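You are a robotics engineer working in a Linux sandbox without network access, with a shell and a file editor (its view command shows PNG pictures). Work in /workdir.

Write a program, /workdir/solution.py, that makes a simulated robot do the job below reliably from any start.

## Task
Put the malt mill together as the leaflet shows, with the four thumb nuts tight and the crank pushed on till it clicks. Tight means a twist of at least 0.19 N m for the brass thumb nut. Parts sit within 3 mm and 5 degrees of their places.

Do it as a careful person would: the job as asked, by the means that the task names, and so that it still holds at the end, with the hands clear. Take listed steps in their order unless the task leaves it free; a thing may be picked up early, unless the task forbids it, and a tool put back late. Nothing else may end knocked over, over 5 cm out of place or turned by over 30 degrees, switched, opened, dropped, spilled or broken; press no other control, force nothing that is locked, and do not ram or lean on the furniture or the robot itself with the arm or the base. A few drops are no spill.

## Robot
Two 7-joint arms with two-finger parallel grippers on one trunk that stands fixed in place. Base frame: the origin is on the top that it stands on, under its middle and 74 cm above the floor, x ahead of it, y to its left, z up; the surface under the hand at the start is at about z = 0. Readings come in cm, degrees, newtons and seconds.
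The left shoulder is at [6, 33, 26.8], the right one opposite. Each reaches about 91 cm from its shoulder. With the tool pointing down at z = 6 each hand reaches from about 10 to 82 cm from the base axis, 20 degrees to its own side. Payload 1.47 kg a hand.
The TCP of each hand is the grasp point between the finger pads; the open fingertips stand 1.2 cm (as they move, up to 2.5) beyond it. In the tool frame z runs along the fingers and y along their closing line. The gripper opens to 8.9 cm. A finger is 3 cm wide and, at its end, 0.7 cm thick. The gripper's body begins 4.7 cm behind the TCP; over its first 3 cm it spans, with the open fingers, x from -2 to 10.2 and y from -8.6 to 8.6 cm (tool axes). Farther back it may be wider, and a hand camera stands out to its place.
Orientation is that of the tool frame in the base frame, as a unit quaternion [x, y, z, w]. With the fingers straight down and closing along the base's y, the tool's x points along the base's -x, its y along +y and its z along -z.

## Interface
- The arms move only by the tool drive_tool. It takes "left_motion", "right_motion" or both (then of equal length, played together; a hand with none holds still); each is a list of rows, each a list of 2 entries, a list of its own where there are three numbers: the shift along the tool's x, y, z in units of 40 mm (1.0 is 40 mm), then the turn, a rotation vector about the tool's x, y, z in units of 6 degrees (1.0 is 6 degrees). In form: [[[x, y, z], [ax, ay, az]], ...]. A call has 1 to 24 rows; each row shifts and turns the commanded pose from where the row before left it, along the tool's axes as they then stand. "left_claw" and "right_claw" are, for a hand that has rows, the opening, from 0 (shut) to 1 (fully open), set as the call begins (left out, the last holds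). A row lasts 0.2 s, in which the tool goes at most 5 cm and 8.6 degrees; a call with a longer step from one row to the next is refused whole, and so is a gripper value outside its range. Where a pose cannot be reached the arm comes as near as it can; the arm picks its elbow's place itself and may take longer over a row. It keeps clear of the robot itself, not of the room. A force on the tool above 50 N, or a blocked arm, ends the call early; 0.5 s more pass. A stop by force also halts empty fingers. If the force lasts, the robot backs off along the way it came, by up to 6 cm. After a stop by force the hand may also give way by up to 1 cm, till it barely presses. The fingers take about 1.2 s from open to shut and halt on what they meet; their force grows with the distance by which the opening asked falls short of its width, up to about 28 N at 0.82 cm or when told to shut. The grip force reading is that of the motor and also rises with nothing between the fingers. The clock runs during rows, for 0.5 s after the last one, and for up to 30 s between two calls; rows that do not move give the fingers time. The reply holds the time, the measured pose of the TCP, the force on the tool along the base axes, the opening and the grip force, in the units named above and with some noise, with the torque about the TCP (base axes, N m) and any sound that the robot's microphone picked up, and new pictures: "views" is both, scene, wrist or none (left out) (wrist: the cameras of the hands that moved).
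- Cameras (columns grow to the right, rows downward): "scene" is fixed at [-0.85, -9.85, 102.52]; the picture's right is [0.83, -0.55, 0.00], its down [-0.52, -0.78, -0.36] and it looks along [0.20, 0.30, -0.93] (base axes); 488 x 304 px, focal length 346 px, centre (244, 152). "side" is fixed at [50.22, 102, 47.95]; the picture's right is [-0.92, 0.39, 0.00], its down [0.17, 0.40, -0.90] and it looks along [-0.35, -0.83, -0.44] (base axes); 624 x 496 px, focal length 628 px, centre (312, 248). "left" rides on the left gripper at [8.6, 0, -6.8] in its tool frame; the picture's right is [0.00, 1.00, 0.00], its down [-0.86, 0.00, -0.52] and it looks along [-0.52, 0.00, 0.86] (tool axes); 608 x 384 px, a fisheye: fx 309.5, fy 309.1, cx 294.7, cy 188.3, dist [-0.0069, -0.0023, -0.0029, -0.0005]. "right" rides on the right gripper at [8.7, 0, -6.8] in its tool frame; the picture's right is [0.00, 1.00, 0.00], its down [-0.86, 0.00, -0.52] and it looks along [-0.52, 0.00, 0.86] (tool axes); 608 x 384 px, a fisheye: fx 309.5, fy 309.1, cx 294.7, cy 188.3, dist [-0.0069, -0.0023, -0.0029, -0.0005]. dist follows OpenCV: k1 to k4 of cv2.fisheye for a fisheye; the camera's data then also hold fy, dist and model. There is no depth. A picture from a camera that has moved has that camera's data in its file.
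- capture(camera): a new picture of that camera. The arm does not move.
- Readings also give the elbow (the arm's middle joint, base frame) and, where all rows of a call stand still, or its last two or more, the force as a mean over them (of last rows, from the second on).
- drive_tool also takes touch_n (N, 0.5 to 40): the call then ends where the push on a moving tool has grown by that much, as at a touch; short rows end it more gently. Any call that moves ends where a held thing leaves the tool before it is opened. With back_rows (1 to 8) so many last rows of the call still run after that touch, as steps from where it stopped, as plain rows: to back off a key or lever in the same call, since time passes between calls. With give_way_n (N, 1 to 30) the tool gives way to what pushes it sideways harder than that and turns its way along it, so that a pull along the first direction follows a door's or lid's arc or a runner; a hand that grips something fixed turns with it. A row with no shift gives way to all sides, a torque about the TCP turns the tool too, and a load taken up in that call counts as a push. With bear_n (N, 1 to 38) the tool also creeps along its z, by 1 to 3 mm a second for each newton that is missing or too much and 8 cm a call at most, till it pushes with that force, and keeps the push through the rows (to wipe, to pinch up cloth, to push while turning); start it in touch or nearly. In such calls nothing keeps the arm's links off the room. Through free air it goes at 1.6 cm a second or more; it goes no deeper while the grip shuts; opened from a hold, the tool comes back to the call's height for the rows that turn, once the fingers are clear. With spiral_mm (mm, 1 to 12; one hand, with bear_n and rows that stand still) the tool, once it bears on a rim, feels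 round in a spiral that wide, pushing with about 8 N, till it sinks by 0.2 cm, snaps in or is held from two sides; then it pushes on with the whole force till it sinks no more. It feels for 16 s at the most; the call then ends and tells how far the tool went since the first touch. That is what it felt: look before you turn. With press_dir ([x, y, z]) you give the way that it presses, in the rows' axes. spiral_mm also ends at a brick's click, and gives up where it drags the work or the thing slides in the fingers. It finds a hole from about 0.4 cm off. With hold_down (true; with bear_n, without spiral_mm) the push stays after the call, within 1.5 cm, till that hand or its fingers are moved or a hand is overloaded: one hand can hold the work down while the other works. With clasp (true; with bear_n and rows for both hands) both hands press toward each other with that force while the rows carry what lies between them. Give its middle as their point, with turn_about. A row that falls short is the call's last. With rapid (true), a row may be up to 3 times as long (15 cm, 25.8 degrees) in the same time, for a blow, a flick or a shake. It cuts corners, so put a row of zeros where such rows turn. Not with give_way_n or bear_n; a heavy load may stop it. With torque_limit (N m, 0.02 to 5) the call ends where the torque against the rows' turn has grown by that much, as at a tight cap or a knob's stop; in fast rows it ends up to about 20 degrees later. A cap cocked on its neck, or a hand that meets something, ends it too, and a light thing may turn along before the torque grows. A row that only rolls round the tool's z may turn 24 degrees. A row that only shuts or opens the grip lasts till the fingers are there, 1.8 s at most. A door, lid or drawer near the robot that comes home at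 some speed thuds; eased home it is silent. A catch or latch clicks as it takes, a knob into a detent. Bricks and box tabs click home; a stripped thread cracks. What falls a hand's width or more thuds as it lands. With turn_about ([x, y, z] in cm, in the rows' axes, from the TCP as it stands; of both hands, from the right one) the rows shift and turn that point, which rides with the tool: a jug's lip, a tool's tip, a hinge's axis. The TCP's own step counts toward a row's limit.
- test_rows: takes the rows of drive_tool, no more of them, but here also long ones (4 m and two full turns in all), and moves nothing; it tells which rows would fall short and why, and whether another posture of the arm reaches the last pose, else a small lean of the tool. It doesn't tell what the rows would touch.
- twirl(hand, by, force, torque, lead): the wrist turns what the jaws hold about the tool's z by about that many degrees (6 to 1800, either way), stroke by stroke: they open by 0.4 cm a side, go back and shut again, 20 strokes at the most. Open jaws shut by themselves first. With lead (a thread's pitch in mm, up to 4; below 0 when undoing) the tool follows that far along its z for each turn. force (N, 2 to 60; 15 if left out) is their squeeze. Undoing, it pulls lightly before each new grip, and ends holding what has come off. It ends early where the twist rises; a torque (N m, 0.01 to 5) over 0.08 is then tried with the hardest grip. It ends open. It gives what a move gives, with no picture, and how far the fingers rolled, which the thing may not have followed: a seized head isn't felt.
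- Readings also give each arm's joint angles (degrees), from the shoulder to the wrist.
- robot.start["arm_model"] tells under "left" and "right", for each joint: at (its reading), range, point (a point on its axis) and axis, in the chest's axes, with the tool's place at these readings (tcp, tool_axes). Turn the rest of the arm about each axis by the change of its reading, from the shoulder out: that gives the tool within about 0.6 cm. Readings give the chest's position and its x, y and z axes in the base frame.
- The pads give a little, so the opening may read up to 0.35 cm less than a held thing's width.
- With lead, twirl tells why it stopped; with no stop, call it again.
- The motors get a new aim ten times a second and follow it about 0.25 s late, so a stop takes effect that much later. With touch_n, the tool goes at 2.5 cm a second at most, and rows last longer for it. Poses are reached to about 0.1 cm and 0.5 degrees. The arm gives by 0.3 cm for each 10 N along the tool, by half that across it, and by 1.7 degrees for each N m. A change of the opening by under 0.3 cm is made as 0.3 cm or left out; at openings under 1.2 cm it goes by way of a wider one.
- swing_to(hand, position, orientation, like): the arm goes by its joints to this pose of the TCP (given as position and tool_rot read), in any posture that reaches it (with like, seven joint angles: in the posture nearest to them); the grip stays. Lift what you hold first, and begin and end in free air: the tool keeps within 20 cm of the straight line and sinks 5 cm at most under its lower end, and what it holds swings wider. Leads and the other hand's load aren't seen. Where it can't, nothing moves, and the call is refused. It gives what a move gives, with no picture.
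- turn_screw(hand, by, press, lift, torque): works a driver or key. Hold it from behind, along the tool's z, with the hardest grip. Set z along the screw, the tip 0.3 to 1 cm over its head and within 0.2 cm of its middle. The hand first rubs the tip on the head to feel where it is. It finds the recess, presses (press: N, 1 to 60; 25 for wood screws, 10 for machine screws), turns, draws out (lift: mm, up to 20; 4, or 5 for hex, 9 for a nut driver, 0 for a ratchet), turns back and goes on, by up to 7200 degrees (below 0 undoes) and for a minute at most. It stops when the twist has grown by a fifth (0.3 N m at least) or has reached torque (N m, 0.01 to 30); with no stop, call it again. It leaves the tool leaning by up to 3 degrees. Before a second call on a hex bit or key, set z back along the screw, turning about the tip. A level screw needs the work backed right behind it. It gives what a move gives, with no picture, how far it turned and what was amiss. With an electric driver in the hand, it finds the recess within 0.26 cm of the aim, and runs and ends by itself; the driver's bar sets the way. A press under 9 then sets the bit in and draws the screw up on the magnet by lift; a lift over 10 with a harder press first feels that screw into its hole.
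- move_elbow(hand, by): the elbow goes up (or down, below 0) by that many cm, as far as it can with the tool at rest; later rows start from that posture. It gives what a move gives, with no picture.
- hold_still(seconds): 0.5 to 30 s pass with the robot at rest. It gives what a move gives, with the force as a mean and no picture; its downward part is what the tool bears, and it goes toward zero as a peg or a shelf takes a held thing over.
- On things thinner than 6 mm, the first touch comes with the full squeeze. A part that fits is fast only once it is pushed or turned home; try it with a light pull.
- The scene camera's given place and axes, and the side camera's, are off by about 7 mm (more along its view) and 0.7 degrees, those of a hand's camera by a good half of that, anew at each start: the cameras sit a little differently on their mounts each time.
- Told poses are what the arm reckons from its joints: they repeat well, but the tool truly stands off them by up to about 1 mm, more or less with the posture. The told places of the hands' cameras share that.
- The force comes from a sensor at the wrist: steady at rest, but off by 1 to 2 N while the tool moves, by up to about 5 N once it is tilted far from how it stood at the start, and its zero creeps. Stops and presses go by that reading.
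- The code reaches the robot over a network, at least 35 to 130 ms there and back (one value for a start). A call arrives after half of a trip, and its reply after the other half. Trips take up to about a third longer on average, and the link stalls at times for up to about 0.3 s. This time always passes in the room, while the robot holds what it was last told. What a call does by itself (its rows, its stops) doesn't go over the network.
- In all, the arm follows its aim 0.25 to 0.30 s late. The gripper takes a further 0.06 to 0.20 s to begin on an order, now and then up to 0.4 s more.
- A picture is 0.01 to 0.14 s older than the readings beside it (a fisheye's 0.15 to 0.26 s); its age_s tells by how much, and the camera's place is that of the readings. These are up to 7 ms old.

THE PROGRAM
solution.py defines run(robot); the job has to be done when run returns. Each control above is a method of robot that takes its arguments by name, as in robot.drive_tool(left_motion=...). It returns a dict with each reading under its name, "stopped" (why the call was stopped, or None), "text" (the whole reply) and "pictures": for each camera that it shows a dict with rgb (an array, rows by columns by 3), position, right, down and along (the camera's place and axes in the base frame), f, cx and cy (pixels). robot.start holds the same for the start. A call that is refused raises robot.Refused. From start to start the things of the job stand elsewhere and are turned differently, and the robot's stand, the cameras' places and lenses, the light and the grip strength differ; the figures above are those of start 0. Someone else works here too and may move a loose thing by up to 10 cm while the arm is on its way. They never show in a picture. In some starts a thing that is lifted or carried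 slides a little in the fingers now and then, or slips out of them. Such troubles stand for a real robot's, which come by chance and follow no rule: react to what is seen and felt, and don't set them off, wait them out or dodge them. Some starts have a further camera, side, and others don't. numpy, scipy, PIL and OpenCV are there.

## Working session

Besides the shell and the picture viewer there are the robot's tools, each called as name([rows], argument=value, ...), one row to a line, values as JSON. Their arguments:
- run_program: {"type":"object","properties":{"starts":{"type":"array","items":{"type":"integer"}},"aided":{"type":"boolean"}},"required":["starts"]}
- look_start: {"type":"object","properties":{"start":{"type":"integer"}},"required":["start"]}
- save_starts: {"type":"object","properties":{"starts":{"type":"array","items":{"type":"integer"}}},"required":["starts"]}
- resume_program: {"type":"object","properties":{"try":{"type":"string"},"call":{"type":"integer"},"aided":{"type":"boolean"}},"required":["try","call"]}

Start 0 reads:
t: 0.0
left_position: [41.49, 44.45, 31.84]
left_tool_rot: [0.0, 1.0, 0.0, 0.0]
left_contact_force: [0.0, 0.0, 0.0]
left_ft_torque: [0.0, 0.0, 0.0]
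left_finger_gap: 8.88
left_grip_force: 0.1
left_joint angles: [-31.8, -21.1, 11.6, 122.6, 4.2, 78.1, 158.1]
left_elbow: [1.59, 29.11, 55.99]
right_position: [46.26, 1.04, 29.14]
right_tool_rot: [0.0, 1.0, -0.001, -0.001]
right_contact_force: [0.0, 0.0, 0.0]
right_ft_torque: [0.0, 0.0, 0.0]
right_finger_gap: 8.88
right_grip_force: 0.0
right_joint angles: [28.6, 9.8, 12.8, 94.8, -2.2, 75.8, -138.2]
right_elbow: [14.3, -27.18, 54.8]
chest position: [0.0, -0.0, 26.8]
chest axes: [[1.0, 0.0004, 0.0], [-0.0004, 1.0, 0.0], [0.0, 0.0, 1.0]]
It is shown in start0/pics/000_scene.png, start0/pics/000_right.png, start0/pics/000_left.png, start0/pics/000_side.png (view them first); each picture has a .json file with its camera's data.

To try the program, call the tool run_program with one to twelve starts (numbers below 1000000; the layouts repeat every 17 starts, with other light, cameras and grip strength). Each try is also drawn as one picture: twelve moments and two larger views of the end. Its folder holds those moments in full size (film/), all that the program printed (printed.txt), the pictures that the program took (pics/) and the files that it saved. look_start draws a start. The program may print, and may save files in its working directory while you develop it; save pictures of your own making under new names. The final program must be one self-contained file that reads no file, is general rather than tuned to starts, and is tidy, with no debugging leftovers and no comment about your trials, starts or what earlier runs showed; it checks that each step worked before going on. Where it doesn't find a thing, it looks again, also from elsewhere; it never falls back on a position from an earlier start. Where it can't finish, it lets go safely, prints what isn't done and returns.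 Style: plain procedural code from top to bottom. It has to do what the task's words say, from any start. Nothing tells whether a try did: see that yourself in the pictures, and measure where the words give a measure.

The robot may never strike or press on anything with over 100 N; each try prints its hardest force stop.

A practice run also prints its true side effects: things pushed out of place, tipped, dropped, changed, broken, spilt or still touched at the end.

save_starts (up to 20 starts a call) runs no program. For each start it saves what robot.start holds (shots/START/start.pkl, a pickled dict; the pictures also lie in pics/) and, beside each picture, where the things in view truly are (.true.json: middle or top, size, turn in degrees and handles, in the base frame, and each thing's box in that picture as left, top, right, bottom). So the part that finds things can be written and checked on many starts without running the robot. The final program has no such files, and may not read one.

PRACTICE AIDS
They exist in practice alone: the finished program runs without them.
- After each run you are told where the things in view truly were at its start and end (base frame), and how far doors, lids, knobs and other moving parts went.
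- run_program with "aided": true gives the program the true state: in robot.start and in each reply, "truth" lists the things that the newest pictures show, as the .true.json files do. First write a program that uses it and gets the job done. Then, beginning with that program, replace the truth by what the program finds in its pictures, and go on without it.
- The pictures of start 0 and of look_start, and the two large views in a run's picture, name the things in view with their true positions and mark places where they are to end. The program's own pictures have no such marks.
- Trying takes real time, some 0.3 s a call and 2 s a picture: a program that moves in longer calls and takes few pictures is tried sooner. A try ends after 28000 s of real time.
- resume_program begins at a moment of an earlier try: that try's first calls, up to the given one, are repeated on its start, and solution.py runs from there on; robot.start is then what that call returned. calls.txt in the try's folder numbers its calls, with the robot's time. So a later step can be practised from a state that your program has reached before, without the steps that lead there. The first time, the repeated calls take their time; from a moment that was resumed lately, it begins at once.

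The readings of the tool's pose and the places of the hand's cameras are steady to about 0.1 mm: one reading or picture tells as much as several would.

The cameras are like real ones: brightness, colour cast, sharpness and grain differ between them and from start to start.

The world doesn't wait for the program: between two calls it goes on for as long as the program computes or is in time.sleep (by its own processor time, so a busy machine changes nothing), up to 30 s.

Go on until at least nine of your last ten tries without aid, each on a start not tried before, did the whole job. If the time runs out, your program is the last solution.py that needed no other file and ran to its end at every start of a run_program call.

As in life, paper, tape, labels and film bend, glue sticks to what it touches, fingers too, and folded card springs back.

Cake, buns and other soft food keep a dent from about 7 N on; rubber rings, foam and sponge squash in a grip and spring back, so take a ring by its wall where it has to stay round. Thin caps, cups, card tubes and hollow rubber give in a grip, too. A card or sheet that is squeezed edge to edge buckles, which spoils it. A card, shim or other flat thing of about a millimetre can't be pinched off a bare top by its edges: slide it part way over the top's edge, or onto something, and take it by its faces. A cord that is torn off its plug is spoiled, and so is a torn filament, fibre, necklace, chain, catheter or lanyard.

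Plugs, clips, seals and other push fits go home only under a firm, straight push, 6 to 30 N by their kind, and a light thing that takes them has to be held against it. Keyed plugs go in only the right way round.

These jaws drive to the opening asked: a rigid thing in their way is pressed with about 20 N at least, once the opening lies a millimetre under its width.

```bash
cd /workdir; ls -laR . | head -50; nproc; free -g; python3 -V; pip list 2>/dev/null
```

```text
.:
total 16
drwxr-xr-x  4 agent agent 4096 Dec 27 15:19 .
drwxr-xr-x 22 root  root  4096 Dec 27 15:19 ..
drwxr-xr-x  2 agent agent 4096 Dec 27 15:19 pics
drwxr-xr-x  3 agent agent 4096 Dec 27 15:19 start0

./pics:
total 8
drwxr-xr-x 2 agent agent 4096 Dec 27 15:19 .
drwxr-xr-x 4 agent agent 4096 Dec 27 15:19 ..

./start0:
total 12
drwxr-xr-x 3 agent agent 4096 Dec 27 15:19 .
drwxr-xr-x 4 agent agent 4096 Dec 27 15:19 ..
drwxr-xr-x 2 agent agent 4096 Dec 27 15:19 pics

./start0/pics:
total 1408
drwxr-xr-x 2 agent agent   4096 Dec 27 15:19 .
drwxr-xr-x 3 agent agent   4096 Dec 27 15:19 ..
-rw-r--r-- 1 agent agent    271 Jan  1  1970 000_left.json
-rw-r--r-- 1 agent agent 365181 Jan  1  1970 000_left.png
-rw-r--r-- 1 agent agent    271 Jan  1  1970 000_right.json
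-rw-r--r-- 1 agent agent 344836 Jan  1  1970 000_right.png
-rw-r--r-- 1 agent agent    195 Jan  1  1970 000_scene.json
-rw-r--r-- 1 agent agent 237007 Jan  1  1970 000_scene.png
-rw-r--r-- 1 agent agent    188 Jan  1  1970 000_side.json
-rw-r--r-- 1 agent agent 462642 Jan  1  1970 000_side.png
2
               total        used        free      shared  buff/cache   available
Mem:               3           0           3           0           0           3
Swap:              0           0           0
Python 3.13.15
```

View /workdir/start0/pics/000_scene.png

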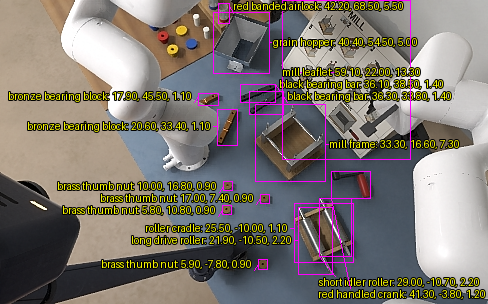

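View /workdir/start0/pics/000_right.png

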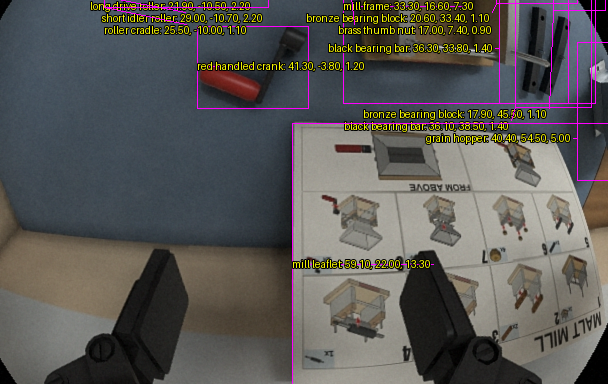

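View /workdir/start0/pics/000_left.png

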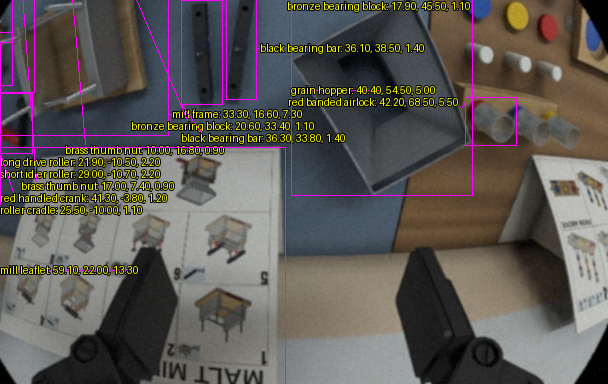

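View /workdir/start0/pics/000_side.png

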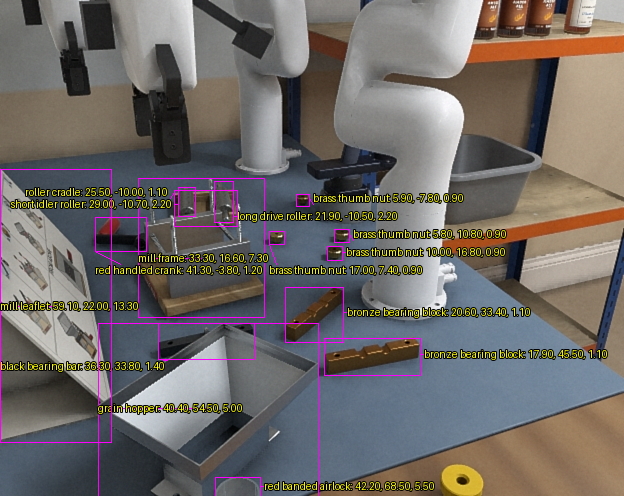

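save_starts(starts=[0,1,2,3,4,5,6,7,8,9,10,11,12,13,14,15,16])

```text
shots/0: start.pkl, pics/000_scene.true.json, pics/000_right.true.json, pics/000_left.true.json, pics/000_side.true.json
shots/1: start.pkl, pics/000_scene.true.json, pics/000_right.true.json, pics/000_left.true.json, pics/000_side.true.json
shots/2: start.pkl, pics/000_scene.true.json, pics/000_right.true.json, pics/000_left.true.json, pics/000_side.true.json
shots/3: start.pkl, pics/000_scene.true.json, pics/000_right.true.json, pics/000_left.true.json, pics/000_side.true.json
shots/4: start.pkl, pics/000_scene.true.json, pics/000_right.true.json, pics/000_left.true.json, pics/000_side.true.json
shots/5: start.pkl, pics/000_scene.true.json, pics/000_right.true.json, pics/000_left.true.json, pics/000_side.true.json
shots/6: start.pkl, pics/000_scene.true.json, pics/000_right.true.json, pics/000_left.true.json, pics/000_side.true.json
shots/7: start.pkl, pics/000_scene.true.json, pics/000_right.true.json, pics/000_left.true.json, pics/000_side.true.json
shots/8: start.pkl, pics/000_scene.true.json, pics/000_right.true.json, pics/000_left.true.json, pics/000_side.true.json
shots/9: start.pkl, pics/000_scene.true.json, pics/000_right.true.json, pics/000_left.true.json, pics/000_side.true.json
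shots/10: start.pkl, pics/000_scene.true.json, pics/000_right.true.json, pics/000_left.true.json, pics/000_side.true.json
shots/11: start.pkl, pics/000_scene.true.json, pics/000_right.true.json, pics/000_left.true.json, pics/000_side.true.json
shots/12: start.pkl, pics/000_scene.true.json, pics/000_right.true.json, pics/000_left.true.json, pics/000_side.true.json
shots/13: start.pkl, pics/000_scene.true.json, pics/000_right.true.json, pics/000_left.true.json, pics/000_side.true.json
shots/14: start.pkl, pics/000_scene.true.json, pics/000_right.true.json, pics/000_left.true.json, pics/000_side.true.json
shots/15: start.pkl, pics/000_scene.true.json, pics/000_right.true.json, pics/000_left.true.json, pics/000_side.true.json
shots/16: start.pkl, pics/000_scene.true.json, pics/000_right.true.json, pics/000_left.true.json, pics/000_side.true.json
```

```bash
cd /workdir; cat start0/pics/*.json; python3 -c "
import numpy, scipy, cv2, PIL
print(numpy.__version__, scipy.__version__, cv2.__version__, PIL.__version__)"; python3 -c "import matplotlib" ; which gcc g++ cc; python3 -c "import numba"; python3 -c "import sklearn"; python3 -c "import torch"
```

```text
{"position": [32.69, 44.34, 38.71], "right": [0.0002, 1.0, 0.0009], "down": [0.8562, -0.0007, 0.5167], "along": [0.5167, 0.0007, -0.8562], "f": 309.5, "cx": 294.7, "cy": 188.3, "fy": 309.1, "dist": [-0.0069, -0.0023, -0.0029, -0.0005], "model": "fisheye", "age_s": 0.167}{"position": [37.58, 1.0, 35.93], "right": [-0.0006, 1.0, -0.0007], "down": [0.8568, 0.0008, 0.5157], "along": [0.5157, -0.0003, -0.8568], "f": 309.5, "cx": 294.7, "cy": 188.3, "fy": 309.1, "dist": [-0.0069, -0.0023, -0.0029, -0.0005], "model": "fisheye", "age_s": 0.224}{"position": [-0.85, -9.85, 102.52], "right": [0.834, -0.5518, 0.0], "down": [-0.5151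, -0.7786, -0.3584], "along": [0.1977, 0.2989, -0.9336], "f": 346.1, "cx": 244.0, "cy": 152.0, "age_s": 0.099}{"position": [50.22, 102.0, 47.95], "right": [-0.92, 0.392, 0.0], "down": [0.1725, 0.4048, -0.898], "along": [-0.352, -0.8261, -0.44], "f": 627.8, "cx": 312.0, "cy": 248.0, "age_s": 0.111}2.3.5 1.16.1 4.12.0 12.3.0Traceback (most recent call last):
  File "<string>", line 1, in <module>
    import matplotlib
ModuleNotFoundError: No module named 'matplotlib'
which: no gcc in (/usr/local/sbin:/usr/local/bin:/usr/sbin:/usr/bin:/sbin:/bin)
which: no g++ in (/usr/local/sbin:/usr/local/bin:/usr/sbin:/usr/bin:/sbin:/bin)
which: no cc in (/usr/local/sbin:/usr/local/bin:/usr/sbin:/usr/bin:/sbin:/bin)
Traceback (most recent call last):
  File "<string>", line 1, in <module>
    import numba
ModuleNotFoundError: No module named 'numba'
Traceback (most recent call last):
  File "<string>", line 1, in <module>
    import sklearn
ModuleNotFoundError: No module named 'sklearn'
Traceback (most recent call last):
  File "<string>", line 1, in <module>
    import torch
ModuleNotFoundError: No module named 'torch'
```

```bash
cd /workdir; ls -la shots/0 shots/0/pics shots/1/pics; python3 -c "
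import pickle
s=pickle.load(open('shots/0/start.pkl','rb'))
for k,v in s.items():
    if k=='pictures':
        for c,p in v.items(): print(c,{a:(b if a!='rgb' else b.shape) for a,b in p.items()})
    else: print(k,repr(v))
"; cat shots/0/pics/000_scene.true.json
```

```text
shots/0:
total 2728
drwxr-xr-x  3 agent agent    4096 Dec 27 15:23 .
drwxr-xr-x 19 agent agent    4096 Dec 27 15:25 ..
drwxr-xr-x  2 agent agent    4096 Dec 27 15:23 pics
-rw-r--r--  1 agent agent 2779637 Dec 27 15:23 start.pkl

shots/0/pics:
total 1396
drwxr-xr-x 2 agent agent   4096 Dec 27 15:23 .
drwxr-xr-x 3 agent agent   4096 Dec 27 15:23 ..
-rw-r--r-- 1 agent agent    271 Jan  1  1970 000_left.json
-rw-r--r-- 1 agent agent 360133 Jan  1  1970 000_left.png
-rw-r--r-- 1 agent agent   2594 Jan  1  1970 000_left.true.json
-rw-r--r-- 1 agent agent    271 Jan  1  1970 000_right.json
-rw-r--r-- 1 agent agent 343642 Jan  1  1970 000_right.png
-rw-r--r-- 1 agent agent   2547 Jan  1  1970 000_right.true.json
-rw-r--r-- 1 agent agent    195 Jan  1  1970 000_scene.json
-rw-r--r-- 1 agent agent 219731 Jan  1  1970 000_scene.png
-rw-r--r-- 1 agent agent   2658 Jan  1  1970 000_scene.true.json
-rw-r--r-- 1 agent agent    188 Jan  1  1970 000_side.json
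-rw-r--r-- 1 agent agent 461110 Jan  1  1970 000_side.png
-rw-r--r-- 1 agent agent   2635 Jan  1  1970 000_side.true.json

shots/1/pics:
total 1344
drwxr-xr-x 2 agent agent   4096 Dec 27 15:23 .
drwxr-xr-x 3 agent agent   4096 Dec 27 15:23 ..
-rw-r--r-- 1 agent agent    271 Jan  1  1970 000_left.json
-rw-r--r-- 1 agent agent 289961 Jan  1  1970 000_left.png
-rw-r--r-- 1 agent agent   2478 Jan  1  1970 000_left.true.json
-rw-r--r-- 1 agent agent    271 Jan  1  1970 000_right.json
-rw-r--r-- 1 agent agent 352831 Jan  1  1970 000_right.png
-rw-r--r-- 1 agent agent   2433 Jan  1  1970 000_right.true.json
-rw-r--r-- 1 agent agent    193 Jan  1  1970 000_scene.json
-rw-r--r-- 1 agent agent 232212 Jan  1  1970 000_scene.png
-rw-r--r-- 1 agent agent   2487 Jan  1  1970 000_scene.true.json
-rw-r--r-- 1 agent agent    196 Jan  1  1970 000_side.json
-rw-r--r-- 1 agent agent 454497 Jan  1  1970 000_side.png
-rw-r--r-- 1 agent agent   2463 Jan  1  1970 000_side.true.json
stopped None
text 't: 0.0\nleft_position: [41.49, 44.45, 31.84]\nleft_tool_rot: [0.0, 1.0, 0.0, 0.0]\nleft_contact_force: [0.0, 0.0, 0.0]\nleft_ft_torque: [0.0, 0.0, 0.0]\nleft_finger_gap: 8.88\nleft_grip_force: 0.1\nleft_joint angles: [-31.8, -21.1, 11.6, 122.6, 4.2, 78.1, 158.1]\nleft_elbow: [1.59, 29.11, 55.99]\nright_position: [46.26, 1.04, 29.14]\nright_tool_rot: [0.0, 1.0, -0.001, -0.001]\nright_contact_force: [0.0, 0.0, 0.0]\nright_ft_torque: [0.0, 0.0, 0.0]\nright_finger_gap: 8.88\nright_grip_force: 0.0\nright_joint angles: [28.6, 9.8, 12.8, 94.8, -2.2, 75.8, -138.2]\nright_elbow: [14.3, -27.18, 54.8]\nchest position: [0.0, -0.0, 26.8]\nchest axes: [[1.0, 0.0004, 0.0], [-0.0004, 1.0, 0.0], [0.0, 0.0, 1.0]]'
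t 0.0
left_position [41.49, 44.45, 31.84]
left_tool_rot [0.0, 1.0, 0.0, 0.0]
left_contact_force [0.0, 0.0, 0.0]
left_ft_torque [0.0, 0.0, 0.0]
left_finger_gap 8.88
left_grip_force 0.1
left_joint angles [-31.8, -21.1, 11.6, 122.6, 4.2, 78.1, 158.1]
left_elbow [1.59, 29.11, 55.99]
right_position [46.26, 1.04, 29.14]
right_tool_rot [0.0, 1.0, -0.001, -0.001]
right_contact_force [0.0, 0.0, 0.0]
right_ft_torque [0.0, 0.0, 0.0]
right_finger_gap 8.88
right_grip_force 0.0
right_joint angles [28.6, 9.8, 12.8, 94.8, -2.2, 75.8, -138.2]
right_elbow [14.3, -27.18, 54.8]
chest position [0.0, -0.0, 26.8]
chest axes [[1.0, 0.0004, 0.0], [-0.0004, 1.0, 0.0], [0.0, 0.0, 1.0]]
scene {'position': array([ -0.85,  -9.85, 102.52]), 'right': array([ 0.834 , -0.5518,  0.    ]), 'down': array([-0.5151, -0.7786, -0.3584]), 'along': array([ 0.1977,  0.2989, -0.9336]), 'f': 346.1, 'cx': 244.0, 'cy': 152.0, 'age_s': 0.099, 'rgb': (304, 488, 3)}
right {'position': array([37.58,  1.  , 35.93]), 'right': array([-6.e-04,  1.e+00, -7.e-04]), 'down': array([8.568e-01, 8.000e-04, 5.157e-01]), 'along': array([ 5.157e-01, -3.000e-04, -8.568e-01]), 'f': 309.5, 'cx': 294.7, 'cy': 188.3, 'fy': 309.1, 'dist': array([-0.0069, -0.0023, -0.0029, -0.0005]), 'model': 'fisheye', 'age_s': 0.224, 'rgb': (384, 608, 3)}
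left {'position': array([32.69, 44.34, 38.71]), 'right': array([2.e-04, 1.e+00, 9.e-04]), 'down': array([ 8.562e-01, -7.000e-04,  5.167e-01]), 'along': array([ 5.167e-01,  7.000e-04, -8.562e-01]), 'f': 309.5, 'cx': 294.7, 'cy': 188.3, 'fy': 309.1, 'dist': array([-0.0069, -0.0023, -0.0029, -0.0005]), 'model': 'fisheye', 'age_s': 0.167, 'rgb': (384, 608, 3)}
side {'position': array([ 50.22, 102.  ,  47.95]), 'right': array([-0.92 ,  0.392,  0.   ]), 'down': array([ 0.1725,  0.4048, -0.898 ]), 'along': array([-0.352 , -0.8261, -0.44  ]), 'f': 627.8, 'cx': 312.0, 'cy': 248.0, 'age_s': 0.111, 'rgb': (496, 624, 3)}
arm_model {'left': {'at': [-31.82, -21.15, 11.58, 122.62, 4.23, 78.14, 158.07], 'range': [[-175.0, 175.0], [-116.0, 118.0], [-175.0, 175.0], [-3.0, 181.0], [-175.0, 175.0], [-95.0, 178.0], [-175.0, 175.0]], 'point': [[6.0, 33.0, 0.0], [6.0, 33.0, 0.0], [-2.98, 27.43, 27.33], [1.65, 29.06, 29.19], [34.44, 41.61, 29.72], [34.44, 41.61, 29.72], [41.5, 44.44, 20.03]], 'axis': [[0.0, 0.0, -1.0], [-0.5272, 0.8497, 0.0], [0.3065, 0.1902, -0.9327], [-0.3574, 0.9311, 0.0724], [-0.9083, -0.3646, 0.2052], [-0.3725, 0.928, 0.0003], [-0.0002, -0.0004, 1.0]], 'slides': [False, False, False, False, False, False, False], 'tcp': [41.5, 44.45, 5.05], 'tool_axes': [[-1.0, 0.0011, -0.0002], [0.0011, 1.0, 0.0004], [0.0002, 0.0004, -1.0]]}, 'right': {'at': [28.61, 9.78, 12.8, 94.79, -2.23, 75.77, -138.2], 'range': [[-175.0, 175.0], [-116.0, 118.0], [-175.0, 175.0], [-3.0, 181.0], [-175.0, 175.0], [-95.0, 178.0], [-175.0, 175.0]], 'point': [[6.0, -33.0, 0.0], [6.0, -33.0, 0.0], [10.37, -30.62, 28.88], [14.24, -27.18, 28.01], [40.62, -4.01, 27.04], [40.62, -4.01, 27.04], [46.27, 1.04, 17.33]], 'axis': [[0.0, 0.0, 1.0], [-0.4789, 0.8779, 0.0], [0.1492, 0.0814, 0.9855], [-0.6587, 0.7515, 0.0376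], [0.7225, 0.6456, -0.2474], [-0.6663, 0.7456, 0.0], [-0.0013, -0.0011, -1.0]], 'slides': [False, False, False, False, False, False, False], 'tcp': [46.25, 1.02, 2.35], 'tool_axes': [[-1.0, 0.0003, 0.0013], [0.0003, 1.0, -0.0011], [-0.0013, -0.0011, -1.0]]}}
{"time_s": 0.0, "things": [{"name": "mill frame", "centre": [33.3, 16.6, 7.3], "size": [17.0, 15.0, 14.6], "yaw": 94.0, "tilt": 0, "foot_top_z": [0.0, 14.6], "box": [255, 104, 325, 181]}, {"name": "bronze bearing block", "centre": [20.6, 33.4, 1.1], "size": [1.6, 12.4, 2.2], "yaw": -56.0, "tilt": 0, "foot_top_z": [0.0, 2.2], "box": [217, 109, 237, 145]}, {"name": "black bearing bar", "centre": [36.3, 33.8, 1.4], "size": [1.6, 12.4, 2.8], "yaw": 90.0, "tilt": 0, "foot_top_z": [0.0, 2.8], "box": [249, 91, 283, 114]}, {"name": "bronze bearing block", "centre": [17.9, 45.5, 1.1], "size": [1.6, 12.4, 2.2], "yaw": 85.0, "tilt": 0, "foot_top_z": [0.0, 2.2], "box": [198, 93, 218, 105]}, {"name": "black bearing bar", "centre": [36.1, 38.5, 1.4], "size": [1.6, 12.4, 2.8], "yaw": -100.0, "tilt": 0, "foot_top_z": [0.0, 2.8], "box": [240, 84, 275, 102]}, {"name": "long drive roller", "centre": [21.9, -10.5, 2.2], "size": [3.0, 3.0, 20.0], "yaw": 169.0, "tilt": 90, "foot_top_z": [0.4, 3.9], "box": [298, 207, 332, 274]}, {"name": "short idler roller", "centre": [29.0, -10.7, 2.2], "size": [3.0, 3.0, 17.6], "yaw": 169.0, "tilt": 90, "foot_top_z": [0.4, 3.9], "box": [319, 198, 351, 256]}, {"name": "grain hopper", "centre": [40.4, 54.5, 5.0], "size": [17.0, 12.8, 10.0], "yaw": 32.0, "tilt": 0, "foot_top_z": [0.0, 10.0], "box": [213, 12, 269, 73]}, {"name": "brass thumb nut", "centre": [5.9, -7.8, 0.9], "size": [2.6, 2.5, 1.7], "yaw": 116.0, "tilt": 0, "foot_top_z": [0.0, 1.7], "box": [258, 259, 267, 269]}, {"name": "brass thumb nut",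 "centre": [10.0, 16.8, 0.9], "size": [2.6, 2.5, 1.7], "yaw": -28.0, "tilt": 0, "foot_top_z": [0.0, 1.7], "box": [223, 181, 232, 190]}, {"name": "brass thumb nut", "centre": [5.8, 10.8, 0.9], "size": [2.6, 2.5, 1.7], "yaw": -66.0, "tilt": 0, "foot_top_z": [0.0, 1.7], "box": [222, 205, 231, 214]}, {"name": "brass thumb nut", "centre": [17.0, 7.4, 0.9], "size": [2.6, 2.5, 1.7], "yaw": 160.0, "tilt": 0, "foot_top_z": [0.0, 1.7], "box": [260, 194, 269, 203]}, {"name": "red handled crank", "centre": [41.3, -3.8, 1.2], "size": [9.8, 2.4, 9.2], "yaw": -25.0, "tilt": 90, "foot_top_z": [0.0, 2.4], "box": [331, 171, 370, 198]}, {"name": "mill leaflet", "centre": [59.1, 22.0, 13.3], "size": [42.0, 19.3, 26.5], "yaw": -90.0, "tilt": 0, "foot_top_z": [0.0, 26.5], "box": [282, 0, 410, 159]}, {"name": "red banded airlock", "centre": [42.2, 68.5, 5.5], "size": [3.4, 3.4, 9.4], "yaw": 90.0, "tilt": 0, "foot_top_z": [0.8, 10.2], "box": [218, 3, 229, 23]}, {"name": "roller cradle", "centre": [25.5, -10.0, 1.1], "size": [13.2, 12.0, 2.3], "yaw": -101.0, "tilt": 0, "foot_top_z": [0.0, 2.3], "box": [294, 203, 353, 262]}]}
```

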